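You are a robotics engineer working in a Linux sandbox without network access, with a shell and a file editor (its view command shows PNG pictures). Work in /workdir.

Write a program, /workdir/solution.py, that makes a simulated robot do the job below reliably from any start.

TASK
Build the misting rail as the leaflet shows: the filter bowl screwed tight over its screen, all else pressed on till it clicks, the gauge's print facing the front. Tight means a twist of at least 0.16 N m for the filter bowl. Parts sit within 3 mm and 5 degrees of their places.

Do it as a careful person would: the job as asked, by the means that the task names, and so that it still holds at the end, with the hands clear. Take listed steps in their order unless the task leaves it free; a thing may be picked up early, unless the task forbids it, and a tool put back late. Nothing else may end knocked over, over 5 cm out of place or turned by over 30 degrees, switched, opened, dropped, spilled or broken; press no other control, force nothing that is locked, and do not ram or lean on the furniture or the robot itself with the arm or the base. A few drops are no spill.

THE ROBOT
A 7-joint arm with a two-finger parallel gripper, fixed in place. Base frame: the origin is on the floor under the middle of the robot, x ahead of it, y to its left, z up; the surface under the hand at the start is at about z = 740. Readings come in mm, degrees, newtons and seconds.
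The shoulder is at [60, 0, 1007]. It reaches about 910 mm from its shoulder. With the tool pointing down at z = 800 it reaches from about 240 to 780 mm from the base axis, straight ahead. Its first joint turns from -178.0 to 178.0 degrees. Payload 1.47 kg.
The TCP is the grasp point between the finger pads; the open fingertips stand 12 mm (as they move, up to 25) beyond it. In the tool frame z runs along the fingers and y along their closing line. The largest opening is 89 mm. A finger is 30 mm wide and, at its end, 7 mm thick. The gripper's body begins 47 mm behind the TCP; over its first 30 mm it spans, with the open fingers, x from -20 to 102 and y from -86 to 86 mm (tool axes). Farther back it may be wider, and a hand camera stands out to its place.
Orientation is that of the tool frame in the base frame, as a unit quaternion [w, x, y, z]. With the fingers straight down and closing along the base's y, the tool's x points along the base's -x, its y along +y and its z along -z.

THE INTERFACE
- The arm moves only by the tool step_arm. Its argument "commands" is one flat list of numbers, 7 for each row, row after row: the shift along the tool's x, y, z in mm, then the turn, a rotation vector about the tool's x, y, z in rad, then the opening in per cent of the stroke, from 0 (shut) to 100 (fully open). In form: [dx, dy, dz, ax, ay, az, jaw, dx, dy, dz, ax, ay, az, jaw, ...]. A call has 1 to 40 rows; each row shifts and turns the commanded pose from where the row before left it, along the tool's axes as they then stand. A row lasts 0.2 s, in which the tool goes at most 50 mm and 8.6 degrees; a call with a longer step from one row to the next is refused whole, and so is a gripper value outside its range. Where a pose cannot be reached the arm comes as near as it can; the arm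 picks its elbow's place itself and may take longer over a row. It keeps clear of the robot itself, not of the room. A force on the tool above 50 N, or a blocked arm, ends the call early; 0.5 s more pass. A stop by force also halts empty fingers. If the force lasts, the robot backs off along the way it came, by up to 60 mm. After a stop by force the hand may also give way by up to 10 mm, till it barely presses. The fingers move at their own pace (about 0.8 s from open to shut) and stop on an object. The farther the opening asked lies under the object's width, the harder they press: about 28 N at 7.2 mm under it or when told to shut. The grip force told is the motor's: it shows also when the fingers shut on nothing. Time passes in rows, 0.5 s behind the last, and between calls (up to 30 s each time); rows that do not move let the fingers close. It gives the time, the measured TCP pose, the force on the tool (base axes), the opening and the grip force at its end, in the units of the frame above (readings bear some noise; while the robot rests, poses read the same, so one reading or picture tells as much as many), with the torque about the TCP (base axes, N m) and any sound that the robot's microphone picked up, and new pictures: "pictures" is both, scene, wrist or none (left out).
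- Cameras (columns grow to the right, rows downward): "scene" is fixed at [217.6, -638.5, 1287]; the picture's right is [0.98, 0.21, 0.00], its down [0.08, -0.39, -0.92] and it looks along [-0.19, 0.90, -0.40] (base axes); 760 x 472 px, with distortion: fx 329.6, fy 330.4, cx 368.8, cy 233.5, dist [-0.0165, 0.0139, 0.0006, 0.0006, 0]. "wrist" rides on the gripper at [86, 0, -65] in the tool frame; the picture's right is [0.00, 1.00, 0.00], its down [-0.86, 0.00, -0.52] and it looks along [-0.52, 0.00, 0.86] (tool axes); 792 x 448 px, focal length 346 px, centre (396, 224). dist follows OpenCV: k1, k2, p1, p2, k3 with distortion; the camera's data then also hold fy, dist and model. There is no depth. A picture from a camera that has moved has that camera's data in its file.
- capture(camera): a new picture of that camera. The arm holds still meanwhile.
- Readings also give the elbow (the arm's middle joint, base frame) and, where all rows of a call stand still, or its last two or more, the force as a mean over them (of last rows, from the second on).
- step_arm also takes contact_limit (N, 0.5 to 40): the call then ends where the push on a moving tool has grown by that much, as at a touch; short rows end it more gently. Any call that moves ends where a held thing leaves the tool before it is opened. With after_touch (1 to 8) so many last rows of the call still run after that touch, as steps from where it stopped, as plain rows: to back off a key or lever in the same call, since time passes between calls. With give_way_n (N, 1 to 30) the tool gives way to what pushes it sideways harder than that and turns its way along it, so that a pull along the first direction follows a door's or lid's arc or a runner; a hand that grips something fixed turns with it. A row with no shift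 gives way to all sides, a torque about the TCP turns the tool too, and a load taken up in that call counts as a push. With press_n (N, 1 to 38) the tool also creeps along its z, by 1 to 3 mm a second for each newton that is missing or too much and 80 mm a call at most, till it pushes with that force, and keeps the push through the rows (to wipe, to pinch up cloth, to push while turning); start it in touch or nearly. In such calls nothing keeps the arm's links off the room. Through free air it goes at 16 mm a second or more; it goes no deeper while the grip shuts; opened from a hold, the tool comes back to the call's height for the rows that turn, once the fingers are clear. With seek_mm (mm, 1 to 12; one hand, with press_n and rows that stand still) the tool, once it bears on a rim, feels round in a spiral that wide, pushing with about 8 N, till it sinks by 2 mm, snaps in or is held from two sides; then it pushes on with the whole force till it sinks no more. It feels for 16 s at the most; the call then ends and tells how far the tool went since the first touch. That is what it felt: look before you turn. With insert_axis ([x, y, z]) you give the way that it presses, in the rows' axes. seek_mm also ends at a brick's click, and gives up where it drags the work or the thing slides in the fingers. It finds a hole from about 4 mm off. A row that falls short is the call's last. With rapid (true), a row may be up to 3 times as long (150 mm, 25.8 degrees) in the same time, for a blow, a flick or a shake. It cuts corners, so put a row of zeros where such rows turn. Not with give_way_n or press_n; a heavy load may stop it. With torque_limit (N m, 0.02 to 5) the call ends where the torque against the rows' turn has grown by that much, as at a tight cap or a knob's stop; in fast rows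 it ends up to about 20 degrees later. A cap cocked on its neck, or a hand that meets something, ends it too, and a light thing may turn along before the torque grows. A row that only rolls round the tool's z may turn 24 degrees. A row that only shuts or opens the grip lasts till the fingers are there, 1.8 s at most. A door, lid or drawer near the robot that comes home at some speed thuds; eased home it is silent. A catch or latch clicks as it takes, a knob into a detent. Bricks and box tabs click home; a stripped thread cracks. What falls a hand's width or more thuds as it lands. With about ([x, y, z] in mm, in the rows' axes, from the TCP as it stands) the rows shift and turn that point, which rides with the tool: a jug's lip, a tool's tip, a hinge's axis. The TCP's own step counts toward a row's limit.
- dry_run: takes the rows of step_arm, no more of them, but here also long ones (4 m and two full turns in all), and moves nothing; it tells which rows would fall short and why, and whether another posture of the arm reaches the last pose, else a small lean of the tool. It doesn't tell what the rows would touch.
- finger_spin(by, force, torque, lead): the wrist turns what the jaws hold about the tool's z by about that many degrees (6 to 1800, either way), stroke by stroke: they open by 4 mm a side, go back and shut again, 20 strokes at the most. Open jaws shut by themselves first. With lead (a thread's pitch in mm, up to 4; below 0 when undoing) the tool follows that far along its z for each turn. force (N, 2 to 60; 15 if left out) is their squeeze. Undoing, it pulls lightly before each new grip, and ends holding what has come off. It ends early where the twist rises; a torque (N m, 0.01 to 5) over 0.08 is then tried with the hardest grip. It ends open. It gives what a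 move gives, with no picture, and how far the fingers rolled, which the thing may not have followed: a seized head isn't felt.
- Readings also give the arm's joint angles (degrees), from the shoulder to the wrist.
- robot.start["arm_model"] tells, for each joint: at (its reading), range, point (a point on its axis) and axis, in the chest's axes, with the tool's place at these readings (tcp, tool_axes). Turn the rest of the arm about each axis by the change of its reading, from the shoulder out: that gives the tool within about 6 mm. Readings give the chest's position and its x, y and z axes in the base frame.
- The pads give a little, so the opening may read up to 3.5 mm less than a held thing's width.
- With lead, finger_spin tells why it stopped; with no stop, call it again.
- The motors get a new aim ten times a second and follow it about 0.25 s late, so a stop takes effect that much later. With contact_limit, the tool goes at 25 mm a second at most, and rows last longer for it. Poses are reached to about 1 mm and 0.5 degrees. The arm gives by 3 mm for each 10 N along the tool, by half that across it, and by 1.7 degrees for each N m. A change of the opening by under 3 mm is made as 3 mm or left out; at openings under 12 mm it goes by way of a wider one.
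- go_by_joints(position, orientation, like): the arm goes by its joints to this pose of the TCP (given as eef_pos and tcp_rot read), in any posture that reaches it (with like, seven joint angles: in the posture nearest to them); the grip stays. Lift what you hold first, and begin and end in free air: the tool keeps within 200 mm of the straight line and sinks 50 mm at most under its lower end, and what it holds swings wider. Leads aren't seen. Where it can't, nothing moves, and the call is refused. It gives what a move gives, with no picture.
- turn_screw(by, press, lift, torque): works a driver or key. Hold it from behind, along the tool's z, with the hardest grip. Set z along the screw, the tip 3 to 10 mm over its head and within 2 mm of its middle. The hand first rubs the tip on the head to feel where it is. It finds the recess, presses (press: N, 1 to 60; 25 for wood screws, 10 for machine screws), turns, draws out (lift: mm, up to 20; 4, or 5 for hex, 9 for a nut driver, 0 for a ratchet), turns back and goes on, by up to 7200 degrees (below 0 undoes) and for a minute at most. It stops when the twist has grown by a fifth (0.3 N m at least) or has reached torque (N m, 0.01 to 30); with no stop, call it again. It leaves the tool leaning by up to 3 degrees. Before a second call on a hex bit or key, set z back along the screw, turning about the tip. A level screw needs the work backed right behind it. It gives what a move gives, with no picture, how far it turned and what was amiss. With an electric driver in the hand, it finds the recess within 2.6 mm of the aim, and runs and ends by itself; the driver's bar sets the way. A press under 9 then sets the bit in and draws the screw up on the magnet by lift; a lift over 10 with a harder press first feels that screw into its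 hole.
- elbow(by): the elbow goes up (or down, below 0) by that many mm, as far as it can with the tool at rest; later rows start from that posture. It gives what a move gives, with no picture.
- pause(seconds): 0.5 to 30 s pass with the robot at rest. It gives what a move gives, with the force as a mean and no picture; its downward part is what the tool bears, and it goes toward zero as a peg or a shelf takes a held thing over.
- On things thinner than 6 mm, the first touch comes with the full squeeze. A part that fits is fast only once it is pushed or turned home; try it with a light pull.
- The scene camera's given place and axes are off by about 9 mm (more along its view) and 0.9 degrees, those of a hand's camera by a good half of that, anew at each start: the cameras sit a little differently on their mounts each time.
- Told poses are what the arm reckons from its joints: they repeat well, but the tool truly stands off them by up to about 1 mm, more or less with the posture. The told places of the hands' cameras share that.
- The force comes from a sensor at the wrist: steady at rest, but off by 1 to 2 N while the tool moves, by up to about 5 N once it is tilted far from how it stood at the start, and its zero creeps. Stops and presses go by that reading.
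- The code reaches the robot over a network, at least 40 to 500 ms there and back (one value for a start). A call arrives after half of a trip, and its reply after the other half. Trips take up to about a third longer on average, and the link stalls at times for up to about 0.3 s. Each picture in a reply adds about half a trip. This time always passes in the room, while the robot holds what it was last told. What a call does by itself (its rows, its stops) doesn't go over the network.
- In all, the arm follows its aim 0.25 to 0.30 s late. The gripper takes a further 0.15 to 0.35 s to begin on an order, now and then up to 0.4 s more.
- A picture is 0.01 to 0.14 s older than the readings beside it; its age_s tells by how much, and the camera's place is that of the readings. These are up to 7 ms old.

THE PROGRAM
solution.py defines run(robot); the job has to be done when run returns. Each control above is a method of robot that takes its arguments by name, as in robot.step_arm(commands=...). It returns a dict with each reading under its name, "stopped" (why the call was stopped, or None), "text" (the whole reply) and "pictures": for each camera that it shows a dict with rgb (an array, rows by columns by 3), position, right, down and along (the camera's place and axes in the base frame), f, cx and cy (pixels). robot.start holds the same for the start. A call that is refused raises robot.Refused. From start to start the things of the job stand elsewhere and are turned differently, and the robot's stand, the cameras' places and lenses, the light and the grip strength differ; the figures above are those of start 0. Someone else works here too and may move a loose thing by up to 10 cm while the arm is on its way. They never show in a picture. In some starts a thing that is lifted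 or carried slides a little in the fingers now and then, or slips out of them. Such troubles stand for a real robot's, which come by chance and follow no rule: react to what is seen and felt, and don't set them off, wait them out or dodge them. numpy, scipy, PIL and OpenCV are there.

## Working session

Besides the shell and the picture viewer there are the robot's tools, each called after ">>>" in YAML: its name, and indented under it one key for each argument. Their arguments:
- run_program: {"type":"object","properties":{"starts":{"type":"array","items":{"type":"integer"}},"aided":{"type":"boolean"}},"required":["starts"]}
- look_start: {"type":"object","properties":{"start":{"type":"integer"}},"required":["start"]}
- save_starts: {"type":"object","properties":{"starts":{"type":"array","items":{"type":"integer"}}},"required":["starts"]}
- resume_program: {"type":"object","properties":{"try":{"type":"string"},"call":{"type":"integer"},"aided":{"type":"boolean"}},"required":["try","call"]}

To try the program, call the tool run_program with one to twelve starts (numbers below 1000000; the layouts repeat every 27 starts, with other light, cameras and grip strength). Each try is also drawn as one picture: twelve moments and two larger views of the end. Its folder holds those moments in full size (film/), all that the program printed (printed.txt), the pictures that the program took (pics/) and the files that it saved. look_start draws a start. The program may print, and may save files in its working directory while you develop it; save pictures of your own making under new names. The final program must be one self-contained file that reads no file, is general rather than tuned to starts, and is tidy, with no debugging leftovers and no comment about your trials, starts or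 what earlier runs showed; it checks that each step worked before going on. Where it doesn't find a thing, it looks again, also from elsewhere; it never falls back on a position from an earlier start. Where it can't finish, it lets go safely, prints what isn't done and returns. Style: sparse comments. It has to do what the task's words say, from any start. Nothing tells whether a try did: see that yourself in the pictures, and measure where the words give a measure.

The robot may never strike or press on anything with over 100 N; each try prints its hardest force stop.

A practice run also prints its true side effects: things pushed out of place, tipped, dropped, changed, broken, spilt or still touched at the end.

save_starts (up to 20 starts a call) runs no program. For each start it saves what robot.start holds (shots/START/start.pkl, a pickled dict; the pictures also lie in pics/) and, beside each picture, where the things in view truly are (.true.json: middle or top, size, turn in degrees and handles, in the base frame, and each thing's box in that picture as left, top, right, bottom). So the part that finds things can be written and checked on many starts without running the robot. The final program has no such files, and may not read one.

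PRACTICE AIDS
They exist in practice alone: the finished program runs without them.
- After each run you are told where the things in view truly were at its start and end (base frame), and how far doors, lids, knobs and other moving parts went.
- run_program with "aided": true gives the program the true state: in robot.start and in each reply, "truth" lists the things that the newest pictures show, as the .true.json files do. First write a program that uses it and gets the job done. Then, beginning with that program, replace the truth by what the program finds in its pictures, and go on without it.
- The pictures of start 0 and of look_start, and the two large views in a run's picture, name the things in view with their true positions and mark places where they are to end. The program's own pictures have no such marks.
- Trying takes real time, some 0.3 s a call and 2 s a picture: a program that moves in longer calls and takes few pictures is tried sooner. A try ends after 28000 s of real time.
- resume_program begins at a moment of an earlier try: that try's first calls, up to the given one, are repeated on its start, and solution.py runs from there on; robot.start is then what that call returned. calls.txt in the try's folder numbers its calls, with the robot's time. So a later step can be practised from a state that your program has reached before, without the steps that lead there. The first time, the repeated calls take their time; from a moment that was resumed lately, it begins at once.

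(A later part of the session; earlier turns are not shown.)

```bash
cd /workdir; cat src/4_arm.py src/5_grasps.py
```

```text
CAMERA_AT = np.array([86.0, 0.0, -65.0])
STROKE = 88.8


def tool_frame(yaw, lean=0.0):
    """Fingers down with the camera on the side of yaw; lean swings the fingers to that side."""
    return np.column_stack([heading(yaw), heading(yaw - 90), -UP]) @ turn([0.0, lean, 0.0])


def hand_spheres(opening, width=None):
    """Spheres (x, y, z, radius) around the hand, while it goes from an opening to a width."""
    tip, half = fingertip(opening if width is None else width), opening / 2
    spheres = [(-44, 0, -108, 29), (92, 0, -81, 31), (55, 0, -110, 20), (0, 0, -72, 31), (0, 0, -195, 54)]
    for side in (-1, 1):
        spheres += [(x, side * (half + y), tip, 0) for x in (-15, 15) for y in (0, 7)]
        spheres += [(x, side * (half + 3.5), tip - 3.5, 3.5) for x in (-11.5, -4, 4, 11.5)]
        spheres += [(x * (15.5 - r), side * (half + r), tip - back, r)
                    for back, r in ((11, 4.5), (21, 6), (33, 7.5)) for x in (-1, 0, 1)]
        spheres += [(x, side * (half + 13), tip - 49, 13) for x in (-5, 5)]
        spheres += [(0, side * (44 + 0.27 * opening), tip - 70, 22), (0, side * 28, -72, 31),
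                    (0, side * 22, -108, 38), (0, side * 12, -150, 47)]
    return np.array(spheres, float)


def part_spheres(part):
    spheres = []
    for r, low, high in part.shape.bulk:
        inset = min(0.6 * r, (high - low) / 2)
        for z in np.linspace(low + inset, high - inset, int((high - low) / 12) + 2):
            spheres.append((*(part.foot + z * part.axis), np.hypot(r, inset)))
    return np.array(spheres)


def placed(spheres, pos, rot):
    return pos[:, None] + spheres[:, :3] @ rot.transpose(0, 2, 1)


def clearance(centres, radii, solids, cap=40.0):
    """The least gap from each set of spheres to the solids."""
    least = np.full(len(centres), cap)
    if len(centres):
        middle = centres.mean(0)
        spread = norm(centres - middle).max(0) + radii
        for solid in solids:
            near = solid.distance(middle) < spread + cap
            if near.any():
                least = np.minimum(least, (solid.distance(centres[:, near]) - radii[near]).min(1))
    return least


class Kinematics:
    """The arm's model, for many postures at once."""

    def __init__(self, start):
        model, chest = start['arm_model'], np.array(start['chest position'])
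        self.zero, self.limits = np.array(model['at']), np.array(model['range'])
        self.points, self.axes = np.array(model['point']) + chest, unit(np.array(model['axis']))
        self.tcp, self.tool = np.array(model['tcp']) + chest, np.array(model['tool_axes']).T
        self.shoulder = self.points[1]

    def forward(self, joints):
        """The tool's place and frame, and each joint's place and axis."""
        rot, shift = np.tile(np.eye(3), (len(joints), 1, 1)), np.zeros((len(joints), 3))
        points, axes = [], []
        for angle, point, axis in zip(np.radians(joints - self.zero).T, self.points, self.axes):
            points.append(rot @ point + shift)
            axes.append(rot @ axis)
            cross = np.cross(np.eye(3), axis)
            angle = angle[:, None, None]
            rot = rot @ (np.eye(3) + np.sin(angle) * cross + (1 - np.cos(angle)) * (cross @ cross))
            shift = points[-1] - rot @ point
        return rot @ self.tcp + shift, rot @ self.tool, np.stack(points, 1), np.stack(axes, 1)

    def natural(self, pos, rot):
        """Elbow-up postures from which to look for these poses."""
        joints = np.tile([0.0, 15, 0, 95, 0, 70, 0], (len(pos), 1))
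        joints[:, 0] = bearing(pos - 200 * rot[:, :, 2] - self.shoulder)
        left = self.forward(joints)[1].transpose(0, 2, 1) @ rot
        joints[:, 6] = np.degrees(np.arctan2(left[:, 1, 0] - left[:, 0, 1], left[:, 0, 0] + left[:, 1, 1]))
        return joints

    def solve(self, pos, rot, near=None):
        """Postures for the poses, and what each costs in comfort (inf if out of reach)."""
        joints = self.natural(pos, rot) if near is None else np.array(np.broadcast_to(near, (len(pos), 7)))
        solved, busy = np.zeros(len(pos), bool), np.arange(len(pos))
        for _ in range(30):
            if not len(busy):
                break
            at, facing, points, axes = self.forward(joints[busy])
            error = np.hstack([(pos[busy] - at) / 300,
                               Rotation.from_matrix(rot[busy] @ facing.transpose(0, 2, 1)).as_rotvec()])
            slope = np.concatenate([np.cross(axes, at[:, None] - points) / 300, axes], 2)
            step = (slope @ np.linalg.solve(slope.transpose(0, 2, 1) @ slope + 5e-4 * np.eye(6),
                                            error[..., None]))[..., 0]
            step *= np.minimum(1, 0.35 / np.maximum(np.abs(step).max(1), 1e-9))[:, None]
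            joints[busy] = np.clip(joints[busy] + np.degrees(step), *self.limits.T)
            done = norm(error) < 5e-4
            solved[busy[done]] = True
            busy = busy[~done]
        wrist = self.forward(joints)[2][:, 5] - self.shoulder
        room = np.minimum(joints - self.limits[:, 0], self.limits[:, 1] - joints).min(1)
        solved &= (room > 6) & (norm(wrist) < 645) & (norm(wrist[:, :2]) > 140)
        solved &= norm((pos - self.shoulder)[:, :2]) > 220
        cost = (np.maximum(30 - room, 0) / 12 + np.maximum(norm(wrist) - 615, 0) / 20
                + (joints[:, 4] / 75) ** 2 + (joints[:, 2] / 60) ** 2)
        return joints, np.where(solved, cost, np.inf)

    def spheres(self, joints, hand):
        """Centres and radii of spheres around the forearm, the wrist and the hand."""
        pos, rot, points, axes = self.forward(joints)
        wrist, across = points[:, 5], axes[:, 5]
        back = axes[:, 4] * np.sign(((points[:, 3] - wrist) * axes[:, 4]).sum(1))[:, None]
        links = [(wrist + side * across, 48) for side in (-70, -25, 25, 70)]
        links += [(wrist + up * back + side * across, 52) for up in (70, 140) for side in (-45, 45)]
        links += [(wrist + 230 * back, 65), (points[:, 3], 80), (pos - 247 * rot[:, :, 2], 54)]
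        centres = np.concatenate([placed(hand, pos, rot), np.stack([at for at, _ in links], 1)], 1)
        return centres, np.r_[hand[:, 3], [radius for _, radius in links]]

    def gaps(self, joints, hand, solids):
        """The least gap from the arm and the given hand spheres to the solids and the bench."""
        centres, radii = self.spheres(joints, hand)
        return np.minimum(clearance(centres, radii, solids), (centres[..., 2] - radii).min(1) - BENCH)

    def reach_down(self, height):
        """How far from the shoulder the tool can point straight down at this height."""
        radii = np.arange(500.0, 800.0, 2.0)
        pos = [*self.shoulder[:2], height] + radii[:, None] * heading(0.0)
        return radii[np.isfinite(self.solve(pos, np.tile(tool_frame(0.0), (len(pos), 1, 1)))[1])].max()

    def radius(self, points):
        return norm((points - self.shoulder)[..., :2])


class Arm:
    """Moves the robot and keeps its latest readings; held is the gripped part in the tool frame."""

    def __init__(self, robot):
        self.robot, self.kin, self.camera = robot, Kinematics(robot.start), Camera()
        self.held, self.held_width, self.clicks = None, 0.0, 0
        self.note(robot.start)
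        self.jaw = min(100.0, 100 * self.opening / STROKE)

    def note(self, reply):
        self.pos, self.rot = np.array(reply['eef_pos'], float), quaternion_frame(reply['tcp_rot'])
        self.joints, self.opening = np.array(reply['joint angles'], float), reply['gripper_width']
        self.force = np.array(reply.get('mean force', reply['ft_force']), float)
        self.clicks += any(word in str(reply.get('heard')) for word in ('snap', 'click'))
        if self.held and self.opening < self.held_width - 6:
            kind, self.held = self.held.kind, None
            raise Trouble(f'the {kind} left the fingers', self.pos)
        return reply

    def call(self, control, **arguments):
        try:
            return self.note(getattr(self.robot, control)(**arguments))
        except self.robot.Refused as refusal:
            raise Trouble(f'{control} was refused: {refusal}') from None

    def check(self, reply):
        if reply['stopped']:
            self.rest()
            raise Trouble(reply['stopped'])

    def send(self, rows, **options):
        return self.call('step_arm', commands=[float(value) for row in rows for value in (*row, self.jaw)], **options)

    def rest(self, rows=2, **options):
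        return self.send(np.zeros((rows, 6)), **options)

    def look(self):
        return View(self.rest(pictures='wrist'), self.camera)

    def open(self, opening):
        self.held, self.jaw = None, float(np.clip(100 * opening / STROKE, 0, 100))
        if abs(opening - self.opening) > 1.5:
            self.rest(1)
            self.rest()

    def shut(self):
        self.open(0.0)

    def rows_to(self, pos, rot, stride):
        shift, spin = pos - self.pos, turn_between(self.rot, rot)
        count = int(min(36, max(norm(shift) / stride, norm(spin) / 6) + 1))
        return [(*(shift @ self.rot @ turn(spin * i / count) / count), *np.radians(spin / count))
                for i in range(count)]

    def glide(self, pos, rot=None, stride=15.0):
        """Goes straight to the pose through free air."""
        rows = self.rows_to(pos, self.rot if rot is None else rot, stride)
        self.check(self.send(rows + [np.zeros(6)] * 3))

    def home_in(self, pos, rot):
        """Glides to the pose and takes out what error is left."""
        for _ in range(3):
            self.glide(pos, rot)
            if norm(pos - self.pos) < 0.3:
                break

    def feel(self, pos, limit=4.0, stride=4.0):
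        """Goes towards pos and stops at a touch; tells whether there was one."""
        reply = self.send(self.rows_to(pos, self.rot, stride), contact_limit=limit)
        self.rest()
        return bool(reply['stopped'])

    def nudge(self, shift):
        self.send([(*(shift @ self.rot), 0, 0, 0), np.zeros(6), np.zeros(6)])

    def hemmed_in(self, way, zero):
        """Whether something stops the tool within a few mm when it goes that way."""
        for steps in range(1, 4):
            self.nudge(1.2 * way)
            stopped = (zero - self.force) @ way > 2.5
            if stopped:
                break
        self.nudge(-1.2 * steps * way)
        return stopped

    def bear(self, force, zero, until=lambda: False):
        """Goes up or down, giving way sideways, till the tool bears down with that force."""
        for _ in range(25):
            push = self.force - zero
            if until() or (abs(push[2] - force) < 1.2 and norm(push[:2]) < 2.5):
                break
            self.nudge(np.clip([0.35, 0.35, 0.8] * (push - force * UP), (-2.5, -2.5, -3), (2.5, 2.5, 10)))

    def spheres(self):
        hand = hand_spheres(self.opening)
        return np.vstack([hand, part_spheres(self.held)]) if self.held else hand

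    def raised(self, joints):
        """Postures above this one, some of them drawn in as well."""
        pos, rot = self.kin.forward(joints[None])[:2]
        inward = -heading(bearing(pos[0] - self.kin.shoulder))
        moves = np.array([up * UP + back * inward for up, back in
                          ((40, 0), (90, 0), (160, 0), (50, 50), (110, 70), (190, 110), (290, 180), (290, 40))])
        found, cost = self.kin.solve(pos + moves, np.repeat(rot, len(moves), 0), joints)
        return list(found[np.isfinite(cost)])

    def route(self, goal, solids):
        """Postures to pass so that turning the joints evenly keeps clear of everything."""
        spheres, stops = self.spheres(), [self.joints, goal]
        ends = self.kin.forward(np.array(stops))[0]
        end_gaps = self.kin.gaps(np.array(stops), spheres, solids)
        firsts, lasts = self.raised(self.joints), self.raised(goal)
        stops += firsts + lasts
        clear = {}

        def is_clear(leg):
            if leg not in clear:
                a, b = stops[leg[0]], stops[leg[1]]
                path = np.linspace(a, b, int(np.abs((b - a) * [2, 2, 1, 2, 1, 1, 0.6]).max() / 2) + 3)
                away = norm(self.kin.forward(path)[0][:, None] - ends)
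                needed = np.minimum((np.minimum(0.6 * end_gaps, end_gaps - 1) + 0.2 * away).min(1), 22)
                clear[leg] = (self.kin.gaps(path, spheres, solids) >= needed).all()
            return clear[leg]

        outs = [()] + [(i,) for i in range(2, 2 + len(firsts))]
        ins = [()] + [(i,) for i in range(2 + len(firsts), len(stops))]
        ways = [(0, *a, *b, 1) for a in outs for b in ins]
        ways.sort(key=lambda way: sum(10 + norm(stops[i] - stops[j]) for i, j in zip(way, way[1:])))
        for way in ways:
            if all(is_clear(leg) for leg in zip(way, way[1:])):
                return [stops[i] for i in way[1:]]
        raise Trouble('no clear way for the arm')

    def stages(self, start, goal, halvings=3):
        """The postures on the way to the goal, in halves where the tool would stray far from a line."""
        joints = np.linspace(start, goal, 15)
        path = self.kin.forward(joints)[0]
        stray = norm(path - np.linspace(path[0], path[-1], 15)).max()
        if halvings and (stray > 120 or path[:, 2].min() < min(path[0, 2], path[-1, 2]) - 25):
            return self.stages(start, joints[7], halvings - 1) + self.stages(joints[7], goal, halvings - 1)
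        return [joints]

    def swing(self, goal):
        for joints in self.stages(self.joints, goal):
            path, rots = self.kin.forward(joints)[:2]
            orientation = np.roll(Rotation.from_matrix(rots[-1]).as_quat(), 1)
            try:
                self.check(self.note(self.robot.go_by_joints(
                    position=path[-1].tolist(), orientation=orientation.tolist(), like=joints[-1].tolist())))
            except self.robot.Refused:
                for pos, rot in zip(path[2::2], rots[2::2]):
                    self.glide(pos, rot, stride=30)
            if norm(self.pos - path[-1]) > 20:
                raise Trouble('the arm fell short')

    def travel(self, goal, solids):
        for stop in self.route(goal, solids):
            self.swing(stop)

    def viewpoints(self, target, distance, solids):
        """Postures from which the camera sees the target, their comfort costs and their tool frames."""
        rots = np.array([tool_frame(yaw, lean) for yaw in range(0, 360, 15) for lean in (-20, 0, 20, 40, 60)])
        sight = rots @ turn([0.0, -24.0, 0.0])[:, 2]
        pos = target - distance * sight - rots @ CAMERA_AT
        joints, cost = self.kin.solve(pos, rots)
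        cost[self.kin.gaps(joints, self.spheres(), solids) < 20] = np.inf
        line = target - sight[:, None] * np.arange(50, distance, 10.0)[:, None]
        cost += 3 * (clearance(line, np.full(line.shape[1], 14.0), solids) < 0)
        good = np.isfinite(cost)
        return joints[good], cost[good], rots[good], sight[good]


ROLLS = turn(np.arange(0.0, 360.0, 10.0)[:, None] * UP)
SPARE = 12.0
LIFT = 45.0


class Hold:
    """A way to have a part in the fingers; part is given in the tool frame."""

    def __init__(self, part, width, cost=0.0):
        self.part, self.width, self.cost = part, width, cost
        self.skew = abs(part.axis[1]) > 0.3
        self.lean = np.degrees(np.arctan2(part.axis[0], -part.axis[2]))

    def tool_pose(self, part, roll=np.eye(3)):
        rot = part.rot @ roll @ self.part.rot.T
        return part.foot - rot @ self.part.foot, rot


@functools.cache
def holds(kind):
    """For each lean the firmest hold, and shallower ones that keep the fingers off the bench."""
    shape = SHAPES[kind]
    width, low, high = shape.grip
    tip, found = fingertip(width), []
    corners = np.array([[-15, 0, tip], [15, 0, tip]])
    spots = np.array([(x, 0, tip - depth) for x in range(-14, 15) for depth in range(-14, 28)])
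    for lean in range(-180, 180, 15):
        rot = turn([0.0, 180.0 - lean, 0.0])
        axis, side = rot[:, 2], rot[:, 0] * np.sign(rot[2, 0])
        feet = spots - axis * (low + high) / 2
        line = feet[:, None] + np.linspace(low, high, 21)[:, None] * axis
        inside = np.minimum(15 - np.abs(line[..., 0]), np.minimum(tip - line[..., 2], line[..., 2] - tip + 34))
        contact = np.clip(inside / 4, 0, 1).mean(1) * (high - low)
        cost = 12 / np.maximum(contact, 0.1) + norm(spots - [0, 0, tip - 10]) / 20
        top = feet[:, 2] + min(z * axis[2] - r * abs(axis[0]) for r, z in shape.profile)
        cost[(top < -38) | (contact < 4)] = np.inf
        along, across = ((corners - feet[:, None]) @ direction for direction in (axis, side))
        past_end = -along.min(1) if axis[2] < 0 else along.max(1) - shape.length
        past_side = across.max(1) - shape.radius
        picks = set()
        for end_room, side_room in itertools.product((-99, 2.5), (-99, 2.5, 6)):
            allowed = np.where((past_end <= -end_room) & (past_side <= -side_room), cost, np.inf)
            if np.isfinite(allowed.min()):
                picks.add(allowed.argmin())
        found += [Hold(Part(kind, feet[i], rot), width, cost[i]) for i in sorted(picks)]
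    return found + ([] if 'riser' in kind else skew_holds(kind))


def skew_holds(kind):
    """Holds across the ends or corners of a lying part, good only to fetch it nearer."""
    shape, found = SHAPES[kind], []
    for lean, skew in itertools.product(range(-45, 61, 15), np.arange(22.5, 360, 22.5)):
        level, up = turn([0.0, -lean, 0.0])[:, 0], -turn([0.0, -lean, 0.0])[:, 2]
        along, across, _ = heading(skew)
        axis = along * level + [0, across, 0]
        width = shape.length * abs(across) + 2 * shape.radius * abs(along)
        corner = np.array([-15 * np.sign(lean), 0, fingertip(min(width, 2 * shape.radius))])
        rise = min(shape.radius - 2.5, 12)
        reach = np.clip(rise / np.tan(np.radians(max(abs(lean), 1))), 0, 30) - rise * np.tan(np.radians(abs(lean)))
        middle = corner + rise * up + np.sign(lean) * reach / 2 * level
        if skew != 180:
            part = Part(kind, middle - axis * shape.length / 2, np.column_stack([np.cross(up, axis), up, axis]))
            found.append(Hold(part, width, 5 if abs(along) < 0.1 or abs(across) < 0.5 else 7))
    return found


def way_out(rot):
    """The most upward direction in which open fingers slide off a part."""
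    closing = rot[..., 1]
    return unit(UP - closing * closing[..., 2:])


def crowding(gap, blocked):
    return np.where(gap > 1, 4 * (np.maximum(14 - gap, 0) / 12) ** 2, blocked)


def grasp_costs(kin, part, ways, obstacles, rolls=ROLLS):
    """For each hold and roll about the part's axis: a cost, and the posture just above the grasp.

    obstacles are pairs of a solid and the cost of being blocked by it.
    """
    poses = [hold.tool_pose(part, rolls) for hold in ways]
    hands = [hand_spheres(hold.width + SPARE, hold.width) for hold in ways]
    centres, radii = np.concatenate([placed(hand, *pose) for hand, pose in zip(hands, poses)]), hands[0][:, 3]
    pos, rot = (np.concatenate(column) for column in zip(*poses))
    floor = (centres[..., 2] - radii - np.minimum(radii / 4, 8)).min(1) - BENCH
    sideways = np.repeat([0.03 if hold.skew else 0.5 for hold in ways], len(rolls))
    left = np.flatnonzero((floor > 1.5) & (np.abs(rot[:, 2, 1]) < sideways))
    cost, above = np.full(len(pos), np.inf), np.zeros((len(pos), 7))
    joints, cost[left] = kin.solve(pos[left], rot[left])
    joints, left = joints[np.isfinite(cost[left])], left[np.isfinite(cost[left])]
    if len(left):
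        out = way_out(rot[left])
        above[left], strain = kin.solve(pos[left] + LIFT * out, rot[left], joints)
        cost[left] = np.maximum(cost[left], strain)
        links, link_radii = kin.spheres(joints, hands[0][:0])
        cost[left[(links[..., 2] - link_radii).min(1) < BENCH + 10]] = np.inf
        for solid, blocked in obstacles:
            gaps = [clearance(centres[left] + rise * out[:, None], radii, [solid], 14)
                    for rise in np.linspace(0, LIFT, 4)]
            cost[left] += crowding(np.min([*gaps, clearance(links, link_radii + 6, [solid], 14)], 0), blocked)
    return cost.reshape(len(ways), -1), above.reshape(len(ways), -1, 7)


def fitting_cost(hold):
    """What counts against fitting a part in this hold; the bowl is screwed on straight from above."""
    if hold.skew or abs(hold.lean) > (3 if 'bowl' in hold.part.kind else 100):
        return np.inf
    return abs(hold.lean) / 45 + 3 * (hold.lean < -25) + 6 * (hold.lean < -50)
```

```bash
cd /workdir; cat src/6_bench.py
```

```text
# The leaflet's steps: the part, its station, and its height over the manifold.
STEPS = (('filter screen', 0, 8), ('filter bowl', 0, 1), ('valve wheel', 1, 0), ('pressure gauge', 2, 0),
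         ('short riser', 4, 0), ('short riser', 5, 0), ('long riser', 3, 0), ('long riser', 6, 0),
         ('orange nozzle', 4, 55), ('orange nozzle', 5, 55), ('blue nozzle', 3, 95), ('blue nozzle', 6, 95))

# What it costs a plan to move another part out of the way, and to set a part down for a new grip.
MOVABLE, REGRIP = 25.0, 3.0


class Bench:
    """What is known of the things on the bench, and the plans that follow from it."""

    def __init__(self, kin):
        self.kin = kin
        self.leaflets, self.rail, self.strip, self.clutter = [], None, None, None
        self.loose, self.doubted, self.done = [], [], 0
        self.spots, self.border = np.zeros((0, 3)), None

    def seat(self, step):
        kind, station, height = STEPS[step]
        return Part(kind, self.rail.stations[station].foot + height * UP, self.rail.rot)

    def fitted(self):
        return [self.seat(step) for step in range(self.done)]

    def top(self, station):
        """The uppermost thing at a station."""
        return [self.rail.stations[station],
                *(self.seat(step) for step in range(self.done) if STEPS[step][1] == station)][-1]

    def mark(self, station):
        """What to look for at a station."""
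        top = self.top(station)
        if 'riser' not in top.kind:
            return top
        tip = f'{top.kind} tip'
        return Part(tip, top.foot + (top.shape.length - SHAPES[tip].length) * UP, top.rot)

    def fixed(self):
        rail = self.rail.solids + self.fitted() if self.rail else []
        return self.leaflets + rail + ([self.strip] if self.strip else [])

    def solids(self, but=None):
        return self.fixed() + [p for p in self.loose if p is not but] + ([self.clutter] if self.clutter else [])

    def obstacles(self, but=None, loose=np.inf):
        return ([(solid, np.inf) for solid in self.fixed()] + [(self.clutter, 12.0)]
                + [(part, loose) for part in self.loose if part is not but])

    def missing(self):
        kinds = [kind for kind, _, _ in STEPS[self.done:]]
        return [kind for kind in dict.fromkeys(kinds) if kinds.count(kind) > sum(p.kind == kind for p in self.loose)]

    def doubt(self, part):
        """What speaks against a find: it was in vain before, was there all along, or lies far from the kit."""
        doubt = 0.06 * sum(p.kind == part.kind and norm(p.middle - part.middle) < 15 for p in self.doubted)
        if self.clutter:
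            doubt += 0.08 * (self.clutter.distance(part.middle) < 2) + max(-self.inland(part.middle) - 120, 0) / 1000
        return doubt

    def adopt(self, views, centre, radius, unusual):
        """Takes the missing parts that the views show into the list of loose ones."""
        blocks = self.leaflets + [self.rail.plate, self.rail.body, self.rail.inlet]
        found, strip = find_parts(views, self.missing(), centre, radius, blocks, self.loose + self.fitted(), unusual)
        self.strip = strip or self.strip
        for merit, part in sorted(((merit - self.doubt(part), part) for merit, part in found), key=lambda f: -f[0]):
            spheres = part_spheres(part)
            apart = clearance(spheres[None, :, :3], spheres[:, 3], self.loose)[0] > -5
            if merit > 0.41 and apart and part.kind in self.missing():
                self.loose.append(part)

    def chart(self, views):
        """Notes the clutter, and the bare spots among the kit's things where a part may be set down."""
        self.clutter = Clutter(views, self.fixed() + self.loose)
        corners = [self.rail.plate.corners()] + [p.middle + 25 * heading(np.arange(0.0, 360, 45)) for p in self.loose]
        corners += [self.strip.corners()] if self.strip else []
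        self.border = ConvexHull(np.vstack(corners)[:, :2]).equations
        ground = Ground(views, BENCH, self.leaflets)
        bare = (ground.merged('plain') > 0.45) & (ground.count > 0)
        for thing in self.loose + [self.rail.plate]:
            bare |= thing.distance(ground.points) < 25
        points = ground.points[::4, ::4][ndimage.distance_transform_edt(bare)[::4, ::4] * ground.CELL > 30]
        self.spots = points[self.inland(points) > 12]

    def inland(self, points):
        """How far the points lie inside the area that the kit covers."""
        return -(points[..., :2] @ self.border[:, :2].T + self.border[:, 2]).max(-1)

    def free_spots(self, part, keep_off=()):
        """A few roomy spots in easy reach, the best first."""
        spots, radius = self.spots, self.kin.radius(self.spots)
        room = np.min([solid.distance(spots + height * UP) for solid in [*self.solids(part), *keep_off]
                       for height in (5, 60)], 0)
        merit = (np.minimum(room, 75) + np.minimum(self.inland(spots), 40) / 2 - norm(spots - part.foot) / 40
                 - np.maximum(np.abs(radius - 500) - 90, 0) / 3)
        chosen = []
        for i in np.argsort(-merit):
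            if room[i] > 32 and len(chosen) < 6 and all(norm(spots[i] - spot) > 50 for spot in chosen):
                chosen.append(spots[i])
        return chosen

    def plan(self, part, seat=None, keep_off=()):
        """How to take a part to its seat, or without one just out of the way.

        Gives the hold, its roll and posture at the part, and where to set the part down for another grip.
        """
        ways = holds(part.kind)
        firmness = np.array([hold.cost for hold in ways])

        def costs(pose):
            return grasp_costs(self.kin, pose, ways, self.obstacles(part))[0]

        source, above = grasp_costs(self.kin, part, ways, self.obstacles(part, MOVABLE))
        source += firmness[:, None]
        ending = np.where([hold.skew for hold in ways], np.inf, 0.0)[:, None]
        best, stops, there = (np.full_like(source, np.inf), None), [], np.zeros((0, len(ways)))
        if seat:
            ending = costs(seat) + np.array([fitting_cost(hold) for hold in ways])[:, None]
            best = source + (ending if 'gauge' in part.kind else ending.min(1, keepdims=True)), None
        axes = [UP] + ([] if part.axis[2] > 0.9 else list(heading(np.arange(0.0, 360.0, 45.0))))
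        for spot in self.free_spots(part, keep_off):
            if best[0].min() < source.min() + (10 if best[1] else 7):
                break
            stops += [resting(part.kind, spot, axis) for axis in axes]
            there = np.vstack([there] + [costs(stop).min(1) for stop in stops[len(there):]])
            again = REGRIP + there + firmness
            onward = (again + ending.min(1)).min(1)
            for _ in range(2):
                onward = np.minimum(onward, (again[:, None] + there + onward[:, None]).min((1, 2)))
            best = min([best] + [(source + (cost + rest)[:, None], stop) for stop, cost, rest in zip(stops, there, onward)],
                       key=lambda plan: plan[0].min())
        total, stop = best
        if np.isinf(total.min()):
            raise Trouble(f'there is no way to take the {part.kind}')
        way, roll = np.unravel_index(total.argmin(), total.shape)
        return ways[way], ROLLS[roll], above[way, roll], stop

    def plan_slide(self, reach):
        """The shift that brings the filter head within reach, and the space that the manifold sweeps."""
        rail, line = self.rail, np.arange(-160.0, 161.0, 5.0)
        shifts = np.stack([*np.meshgrid(line, line), np.zeros((len(line),) * 2)], -1).reshape(-1, 3)
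        shifts = shifts[self.kin.radius(rail.stations[0].foot + shifts) < reach]
        edge = [(x, y, -30) for x in np.linspace(-167, 177, 24) for y in (-40, 40)]
        edge += [(x, y, -30) for x in (-167, 177) for y in (-20, 0, 20)] + [(-183, 0, -18)]
        edge = rail.origin + np.array(edge) @ rail.rot.T
        swept = (edge + shifts[:, None, None] * np.linspace(0.2, 1, 7)[:, None, None]).reshape(len(shifts), -1, 3)
        cost = norm(shifts) / 15 + np.maximum(self.kin.radius(rail.stations[-1].foot + shifts) - reach, 0) / 15
        cost += np.maximum(-self.inland(edge + shifts[:, None]).min(1) - 10, 0) / 3
        for solid in self.leaflets + [self.clutter] + ([self.strip] if self.strip else []):
            gap = solid.distance(swept).min(1)
            cost += np.where(gap > min(8, solid.distance(edge).min()), np.maximum(20 - gap, 0) / 5, 60)
        gaps = [part.distance(swept).min(1) for part in self.loose]
        cost += sum(6.0 * (gap < 22) for gap in gaps)
        if cost.min() >= 60:
            raise Trouble('the manifold cannot be drawn nearer')
        best = cost.argmin()
        shift = shifts[best] @ rail.rot
        area = Block(rail.origin, rail.rot, rail.plate.low + np.minimum(shift, 0), rail.plate.high + np.maximum(shift, 0))
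        return shifts[best], [part for part, gap in zip(self.loose, gaps) if gap[best] < 22], area
```

```bash
cd /workdir; cat src/7_job.py
```

```text
TIGHT, PITCH = 0.22, 2.0
SECTORS = ((-10, 110), (-25, 125))
# Where to feel for a pin: across the fingers' closing line, and along it.
PROBES = ((0, 0), (2.5, 0), (-2.5, 0), (0, 2.2), (0, -2.2), (5, 0), (-5, 0),
          (2.5, 2.2), (-2.5, -2.2), (2.5, -2.2), (-2.5, 2.2), (7.5, 0), (-7.5, 0))


class Job:
    def __init__(self, robot):
        self.arm = Arm(robot)
        self.kin = self.arm.kin
        self.bench = Bench(self.kin)
        self.last_seen, self.rail_in_doubt = None, False

    # Looking

    def sweep(self, first, last):
        """Pictures of a sector of the bench, from above and then looking outwards."""
        stops = [(yaw, 490, 1190, 31) for yaw in np.arange(first, last + 1, 30.0)]
        stops += [(yaw, 560, 1250, 56) for yaw in np.arange(last - 8, first - 1, -16.0)]
        views = []
        for yaw, radius, height, lean in stops:
            rot = tool_frame(yaw, lean)
            pos = [*self.kin.shoulder[:2], height] + radius * heading(yaw) - rot @ CAMERA_AT
            with contextlib.suppress(Trouble):
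                self.arm.travel(self.kin.solve(pos[None], rot[None])[0][0], self.bench.solids())
                views.append(self.arm.look())
        return views

    def look_at(self, targets, distance, solids):
        """A picture of each target, steeply from above and each from another side."""
        views = []
        for target in targets:
            joints, cost, rots, sights = self.arm.viewpoints(target, distance, solids)
            cost = cost + 20 * np.maximum(sights[:, 2] + 0.85, 0) + norm(joints - self.arm.joints) / 300
            cost += sum(2 * np.maximum(rots[:, :, 1] @ view.tool_rot[:, 1] + 0.3, 0) for view in views)
            for goal in joints[cost.argsort()[:4]]:
                with contextlib.suppress(Trouble):
                    self.arm.travel(goal, solids)
                    views.append(self.arm.look())
                    break
        return views

    def survey(self):
        arm, bench, views = self.arm, self.bench, []
        low_things = Block(np.zeros(3), np.eye(3), (-2000, -2000, 0), (2000, 2000, BENCH + 125))
        arm.open(STROKE)
        for sector in SECTORS:
            views += self.sweep(*sector)
            arm.camera.balance(views)
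            bench.leaflets = find_leaflets(views)
            rough = find_rail(views, bench.leaflets)
            if rough:
                close = self.look_at([rough.stations[i].foot for i in (1, 4, 2)], 260, bench.leaflets + [low_things])
                bench.rail = align_rail(close, rough, rough.stations, 14, calibrate=True) if close else None
            if bench.rail:
                break
        else:
            raise Trouble('the manifold was not found')
        bench.leaflets = find_leaflets(views) or bench.leaflets
        bench.adopt(views + close, bench.rail.origin, 750, unusual=False)
        bench.chart(views + close)
        close += self.look_at([bench.rail.stations[i].foot for i in (5, 0, 3)], 165, bench.solids())
        bench.rail = align_rail(close, bench.rail, bench.rail.stations, 5, calibrate=True) or bench.rail
        if bench.missing():
            views += close + self.sweep(*SECTORS[1])
            bench.adopt(views, bench.rail.origin, 750, unusual=False)
            bench.chart(views)

    def locate_rail(self):
        bench = self.bench
        marks = [bench.mark(station) for station in range(len(STATIONS))]
        for distance, reach in ((200, 10), (300, 20)):
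            views = self.look_at([marks[1].middle, marks[4].middle], distance, bench.solids())
            rail = align_rail(views, bench.rail, marks, reach) if views else None
            if rail:
                bench.rail, self.rail_in_doubt = rail, False
                return
        raise Trouble('the manifold is not where it was')

    def find(self, kind):
        """A loose part of this kind; one that is lost is looked for nearby, then everywhere."""
        bench = self.bench
        for sector in (None, *SECTORS):
            if any(part.kind == kind for part in bench.loose):
                break
            self.arm.open(STROKE if self.arm.pos[2] > BENCH + 160 else self.arm.opening)
            if sector:
                bench.adopt(self.sweep(*sector), bench.rail.origin, 900, unusual=True)
            elif self.last_seen is not None:
                spot = np.array([*self.last_seen[:2], BENCH])
                high = Block(spot, np.eye(3), (-160, -160, 0), (160, 160, 125))
                bench.adopt(self.look_at([spot] * 3, 330, bench.solids() + [high]), spot, 260, unusual=True)
        parts = [part for part in bench.loose if part.kind == kind]
        if not parts:
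            raise Trouble(f'the {kind} was not found')
        ways = holds(kind)
        return min(parts, key=lambda part: grasp_costs(self.kin, part, ways, bench.obstacles(part))[0].min())

    def replace(self, part, seen):
        self.bench.loose[self.bench.loose.index(part)] = seen
        return seen

    def lose(self, part):
        self.bench.loose.remove(part)
        self.bench.doubted.append(part)
        raise Trouble(f'the {part.kind} is not where it was seen', part.middle)

    def inspect_gauge(self, gauge):
        views = self.look_at([gauge.middle] * 2, 170, self.bench.solids())
        merit, seen = best_rest(views, [gauge], 12, self.bench.fixed())
        if merit < 0.28:
            self.lose(gauge)
        return self.replace(gauge, read_dial(views, seen))

    # Handling

    def approach(self, above, opening):
        if opening < self.arm.opening:
            self.arm.open(opening)
        self.arm.travel(above, self.bench.solids())
        self.arm.open(opening)

    def lower(self, pos, rot, slack):
        """Goes down onto a grasp; tells whether it got there."""
        arm = self.arm
        arm.home_in(pos + 0.7 * LIFT * way_out(rot), rot)
        if arm.feel(pos):
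            arm.glide(arm.pos + way_out(rot))
        return norm(arm.pos - pos) < slack

    def rise(self):
        self.arm.glide(self.arm.pos + LIFT * (UP if self.arm.held else way_out(self.arm.rot)), stride=8)

    def take(self, part, seat=None, keep_off=()):
        """Picks a part up; gives its hold, and where to set it down if it cannot go to its seat yet."""
        arm, bench = self.arm, self.bench
        if seat and part.kind == 'pressure gauge' and part.axis[2] > 0.9:
            part = self.inspect_gauge(part)
        for _ in range(5):
            hold, roll, above, stop = bench.plan(part, seat, keep_off)
            blockers = [other for other in bench.loose if other is not part
                        and np.isinf(grasp_costs(self.kin, part, [hold], [(other, np.inf)], roll[None])[0].min())]
            if blockers:
                self.move_aside(blockers[0], [self.corridor(part, above), *keep_off])
                continue
            self.approach(above, hold.width + SPARE)
            merit, seen = sight(arm.look(), part, 14, bench.fixed())
            if merit < 0.28:
                self.lose(part)
            near = norm(seen.middle - part.middle) < 5 and norm(turn_between(seen.rot, part.rot)) < 10
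            part = self.replace(part, seen)
            if near:
                break
        else:
            raise Trouble(f'no grasp of the {part.kind} was found')
        if not self.lower(*hold.tool_pose(part, roll), slack=3):
            self.lose(part)
        arm.shut()
        narrowest = min(hold.width, part.shape.grip[0], part.shape.length) if hold.skew else hold.width
        if not narrowest - 4 < arm.opening < hold.width + 3:
            arm.open(hold.width + SPARE)
            self.lose(part)
        bench.loose.remove(part)
        held = part.within(arm.pos, arm.rot)
        if not hold.skew:
            held = held.nudged([0, -held.middle[1], 0], np.degrees(np.cross(held.axis, held.axis * [1, 0, 1])))
        arm.held, arm.held_width = held, narrowest
        self.rise()
        return Hold(Part(part.kind, hold.part.foot, hold.part.rot @ roll.T), hold.width), stop

    def corridor(self, part, joints):
        """The space between a part and the wrist that reaches for it."""
        wrist = self.kin.forward(joints[None])[2][0, 5] - part.middle
        return Block(part.middle, turn(bearing(wrist) * UP), (-50, -90, -100), (norm(wrist[:2]) + 80, 90, 200))

    def move_aside(self, part, keep_off):
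        self.set_down(*self.take(part, None, keep_off))

    def carry(self, hold, goal, rolls=ROLLS):
        """Brings the held part above a goal; gives the goal as rolled to suit the hand."""
        cost, above = grasp_costs(self.kin, goal, [hold], self.bench.obstacles(), rolls)
        cost = cost[0] + norm(above[0] - self.arm.joints) / 300
        if not np.isfinite(cost.min()):
            raise Trouble(f'the {goal.kind} cannot be brought to its place')
        self.arm.travel(above[0, cost.argmin()], self.bench.solids())
        return Part(goal.kind, goal.foot, goal.rot @ rolls[cost.argmin()])

    def check_held(self):
        view = self.arm.look()
        self.arm.held = sight_held(view, self.arm.held)
        return view

    def aim(self, goal, height):
        """Puts the held part right over the goal."""
        rot = goal.rot @ self.arm.held.rot.T
        self.arm.home_in(goal.foot + height * UP - rot @ self.arm.held.foot, rot)

    def let_go(self, zero):
        self.arm.bear(0.5, zero)
        self.arm.open(self.arm.opening + SPARE)
        self.rise()

    def set_down(self, hold, stop):
        arm = self.arm
        stop = self.carry(hold, stop)
        if not hold.skew:
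            self.check_held()
        self.aim(stop, 15)
        zero = arm.force
        arm.feel(arm.pos - 24 * UP, limit=3)
        self.bench.loose.append(resting(stop.kind, arm.held.carried(arm.pos, arm.rot).middle, stop.axis))
        self.let_go(zero)

    def put_back(self):
        """Sets down a part that is still held after a setback, from a little above if the fingers are in the way."""
        arm, bench = self.arm, self.bench
        hold, part = Hold(arm.held, arm.held_width), arm.held.carried(arm.pos, arm.rot)
        axes = (UP, *heading(np.arange(0.0, 360.0, 45.0)))
        for drop in (0, 4, 10, 20):
            stops = [resting(part.kind, spot, axis, BENCH + drop) for spot in bench.free_spots(part) for axis in axes]
            costs = [grasp_costs(self.kin, stop, [hold], bench.obstacles())[0].min() + 4 * (stop.axis[2] < 0.5)
                     for stop in stops]
            if np.isfinite(min(costs, default=np.inf)):
                return self.set_down(hold, stops[np.argmin(costs)])
        raise Trouble(f'there is nowhere to set the {part.kind} down')

    # Fitting

    def sight_support(self, station):
        """Where the thing that takes the held part stands, against where it was expected."""
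        arm, bench = self.arm, self.bench
        support, start, offsets = bench.mark(station), arm.pos, []
        for aside in (0, -30, 30):
            pos = start + aside * np.cross(arm.rot[:, 1], UP)
            joints, cost = self.kin.solve(pos[None], arm.rot[None], arm.joints)
            if aside and (np.isinf(cost[0]) or self.kin.gaps(joints, arm.spheres(), bench.solids())[0] < 4):
                continue
            if aside:
                arm.glide(pos)
            view = self.check_held()
            screens = [arm.held.carried(view.tool_pos, view.tool_rot)]
            merit, shift = match(view, support, 6, screens)
            if outline(view, support, screens)[2] > 0.6 and merit and merit > 0.3:
                offset = settle([view], slid(view, support, shift), screens, (3, 2, 1.5)).foot - support.foot
                # A large offset counts only once a second view bears it out.
                if any(norm(offset - other) < 1.5 for other in [0.0, *offsets]):
                    return offset, view
                offsets.append(offset)
        if not offsets:
            raise Trouble('the place on the manifold cannot be seen')
        return np.zeros(3), view

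    def height_over(self, seat):
        return self.arm.held.carried(self.arm.pos, self.arm.rot).foot[2] - seat.foot[2]

    def caught(self, zero):
        """Whether the held part is on a pin, which keeps it from going to either side."""
        self.arm.bear(0, zero)
        return all(self.arm.hemmed_in(side * self.arm.rot[:, 1], zero) for side in (1, -1))

    def seat_held(self, seat, clear):
        """Lowers the held part onto its pin, feeling round for it if need be; gives the force at rest."""
        arm = self.arm
        for across, along in PROBES:
            self.aim(seat.nudged(np.cross(arm.rot[:, 1], UP) * across + arm.rot[:, 1] * along), clear)
            zero = arm.force
            arm.feel(arm.pos - (clear + 6) * UP, limit=3)
            arm.bear(5, zero, lambda: self.height_over(seat) < -7)
            height = self.height_over(seat)
            if height < -7:
                break
            if -3 < height < 4.5 or self.caught(zero):
                return zero
            arm.glide(arm.pos + (clear - height) * UP)
        raise Trouble(f'the {seat.kind} does not go onto its place')

    def press_home(self, zero, force, depth):
        """Presses till a click, by that depth at most; tells whether there was one."""
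        arm = self.arm
        clicks, lowest = arm.clicks, arm.pos[2] - depth
        arm.bear(force, zero, lambda: arm.clicks > clicks or arm.pos[2] < lowest)
        return arm.clicks > clicks

    def press_on_top(self, seat):
        """Presses a part home with the shut fingers."""
        arm = self.arm
        tips = [Hold(Part(seat.kind, [0, 0, fingertip(0)] + rot @ [-15 * np.sign(lean) / 2, 0, -seat.shape.length], rot), 0.0)
                for lean in (0, 15, -15, 30, -30) for rot in [turn([0.0, 180.0 - lean, 0.0])]]
        cost, above = grasp_costs(self.kin, seat, tips, self.bench.obstacles())
        cost += [[abs(hold.lean) / 5] for hold in tips] + norm(above - arm.joints) / 300
        way, roll = np.unravel_index(cost.argmin(), cost.shape)
        if np.isinf(cost.min()):
            return False
        pos, rot = tips[way].tool_pose(seat, ROLLS[roll])
        arm.shut()
        arm.travel(above[way, roll], self.bench.solids() + [seat])
        arm.home_in(pos + 12 * UP, rot)
        zero, clicks = arm.force, arm.clicks
        if arm.feel(pos - 6 * UP):
            self.press_home(zero, 36, 10)
            arm.nudge(15 * UP)
        self.rise()
        return arm.clicks > clicks

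    def spin(self, **how):
        reply = self.arm.call('finger_spin', force=15, **how)
        self.arm.jaw = 100 * self.arm.opening / STROKE
        return str(reply['stopped'])

    def screw_tight(self, seat, zero):
        """Screws the bowl down from where it rests on its thread; tells whether it is tight and home."""
        arm = self.arm
        off_centre, arm.held = norm((arm.pos - seat.foot)[:2]), None
        if off_centre > 2.5 or norm(arm.rot[:2, 2]) > 0.04:
            arm.bear(0.5, zero)
            arm.open(arm.opening + 2 * SPARE)
            arm.home_in(seat.foot + 46 * UP, tool_frame(bearing(arm.rot[:, 0])))
        start = arm.pos[2]
        tight = any('torque asked' in self.spin(by=700, torque=TIGHT, lead=PITCH) for _ in range(4))
        sunk = start - arm.pos[2]
        if tight and sunk < PITCH:
            # Tight so soon means a crossed thread.
            tight = False
            self.spin(by=-360 * (max(sunk, 0) / PITCH + 0.5), lead=-PITCH)
        arm.open(seat.shape.grip[0] + SPARE)
        self.rise()
        return tight

    def fit(self, hold):
        arm, bench = self.arm, self.bench
        kind, station, _ = STEPS[bench.done]
        seat, support = bench.seat(bench.done), bench.top(station)
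        clear = support.foot[2] + support.shape.length - seat.foot[2] + 5
        raised = max(clear + 12 - LIFT, 0) * UP
        keyed = kind == 'pressure gauge'
        seat = self.carry(hold, seat.nudged(raised), ROLLS[:1] if keyed else ROLLS).nudged(-raised)
        self.rail_in_doubt = True
        offset, view = self.sight_support(station)
        if keyed:
            pose = view.tool_pos, view.tool_rot
            arm.held = read_dial([view], arm.held.carried(*pose)).within(*pose)
        seat, clicks = seat.nudged(offset), arm.clicks
        zero = self.seat_held(seat, clear)
        if kind == 'filter bowl':
            home = self.screw_tight(seat, zero)
        elif kind == 'filter screen':
            self.press_home(zero, 9, self.height_over(seat) + 4)
            home = self.height_over(seat) < 7
            self.let_go(zero)
        else:
            home = arm.clicks > clicks or self.press_home(zero, 30, max(self.height_over(seat), 2) + 4)
            self.let_go(zero)
            home = home or self.press_on_top(seat)
        if not home:
            bench.loose.append(seat)
            raise Trouble(f'the {kind} did not go home')
        self.rail_in_doubt = False
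        bench.done += 1

    def draw_rail_nearer(self):
        """Slides the manifold till the hand can stand straight over the filter head."""
        arm, bench = self.arm, self.bench
        reach = self.kin.reach_down(RAIL_TOP + 110)
        if self.kin.radius(bench.rail.stations[0].foot) < reach - 3:
            return
        shift, blockers, area = bench.plan_slide(reach - 12)
        for part in blockers:
            self.move_aside(part, [area])
        rail, width = bench.rail, 42.0
        hand, options = hand_spheres(width + 2 * SPARE, width), []
        others = [solid for solid in bench.solids() if solid not in rail.solids]
        for along, way, lean in itertools.product(range(-100, 121, 20), (0, 180), (0, -15, 15, -30, 30)):
            rot = tool_frame(rail.pose[2] + way, lean)
            pos = rail.origin + along * rail.rot[:, 0] - (23 - 0.25 * abs(lean)) * UP - fingertip(width) * rot[:, 2]
            poses = np.array([pos + LIFT * UP, pos, pos + shift / 2, pos + shift, pos + shift + LIFT * UP])
            joints, cost = self.kin.solve(poses, np.tile(rot, (len(poses), 1, 1)))
            gap = clearance(*self.kin.spheres(joints, hand), others).min()
            options.append((cost.max() + abs(along) / 10 + abs(lean) / 15 + crowding(gap - 4, np.inf), joints[0], pos, rot))
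        cost, above, pos, rot = min(options, key=lambda option: option[0])
        if np.isinf(cost):
            raise Trouble('the manifold cannot be gripped')
        self.approach(above, width + 2 * SPARE)
        zero = arm.force
        if not self.lower(pos, rot, slack=4):
            raise Trouble('the fingers did not get round the manifold')
        arm.shut()
        start = arm.pos
        if abs(arm.opening - width) < 6:
            for _ in range(3):
                if norm((start + shift - arm.pos)[:2]) > 3:
                    arm.glide(arm.pos + (start + shift - arm.pos) * [1, 1, 0], stride=4)
                    arm.bear(0, zero)
            bench.rail = Rail(*(rail.pose + (arm.pos - start) * [1, 1, 0]))
        arm.open(width + 2 * SPARE)
        self.rise()
        self.locate_rail()
        if self.kin.radius(bench.rail.stations[0].foot) > reach - 3:
            raise Trouble('the filter head is still too far')

    def next_step(self):
        bench = self.bench
        if self.arm.held:
            self.put_back()
        if self.rail_in_doubt:
            self.locate_rail()
        if bench.done == 0:
            self.draw_rail_nearer()
        for _ in range(6):
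            hold, stop = self.take(self.find(STEPS[bench.done][0]), bench.seat(bench.done))
            if stop is None:
                return self.fit(hold)
            self.set_down(hold, stop)
        raise Trouble('no grip was found in which to fit the part')

    @contextlib.contextmanager
    def attempt(self):
        """Lets a step fail, noting why, and where a part went missing."""
        try:
            yield
        except Trouble as trouble:
            print(f'Setback: {trouble}.')
            self.last_seen = self.last_seen if trouble.place is None else trouble.place

    def back_off(self):
        self.arm.rest()
        self.arm.feel(self.arm.pos + LIFT * (UP if self.arm.held else way_out(self.arm.rot)), limit=12)

    def withdraw(self):
        """Lets go of what may still be held, and takes the hand clear."""
        arm = self.arm
        with self.attempt():
            if arm.held:
                self.put_back()
        with self.attempt():
            if arm.held:
                zero = arm.force
                arm.feel(np.array([*arm.pos[:2], BENCH]), limit=3, stride=12)
                self.let_go(zero)
        for goal in arm.raised(arm.joints)[::-1]:
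            with contextlib.suppress(Trouble):
                return arm.travel(goal, self.bench.solids())

    def build(self):
        bench, setbacks = self.bench, 0
        with self.attempt():
            self.survey()
        while bench.clutter and bench.done < len(STEPS) and setbacks < 7:
            done = bench.done
            with self.attempt():
                self.next_step()
            setbacks = 0 if bench.done > done else setbacks + 1
            if setbacks:
                with self.attempt():
                    self.back_off()


def run(robot):
    job = Job(robot)
    job.build()
    job.withdraw()
    left = [kind for kind, _, _ in STEPS[job.bench.done:]]
    print('Not fitted: ' + ', '.join(left) if left else 'The misting rail is built.')
```

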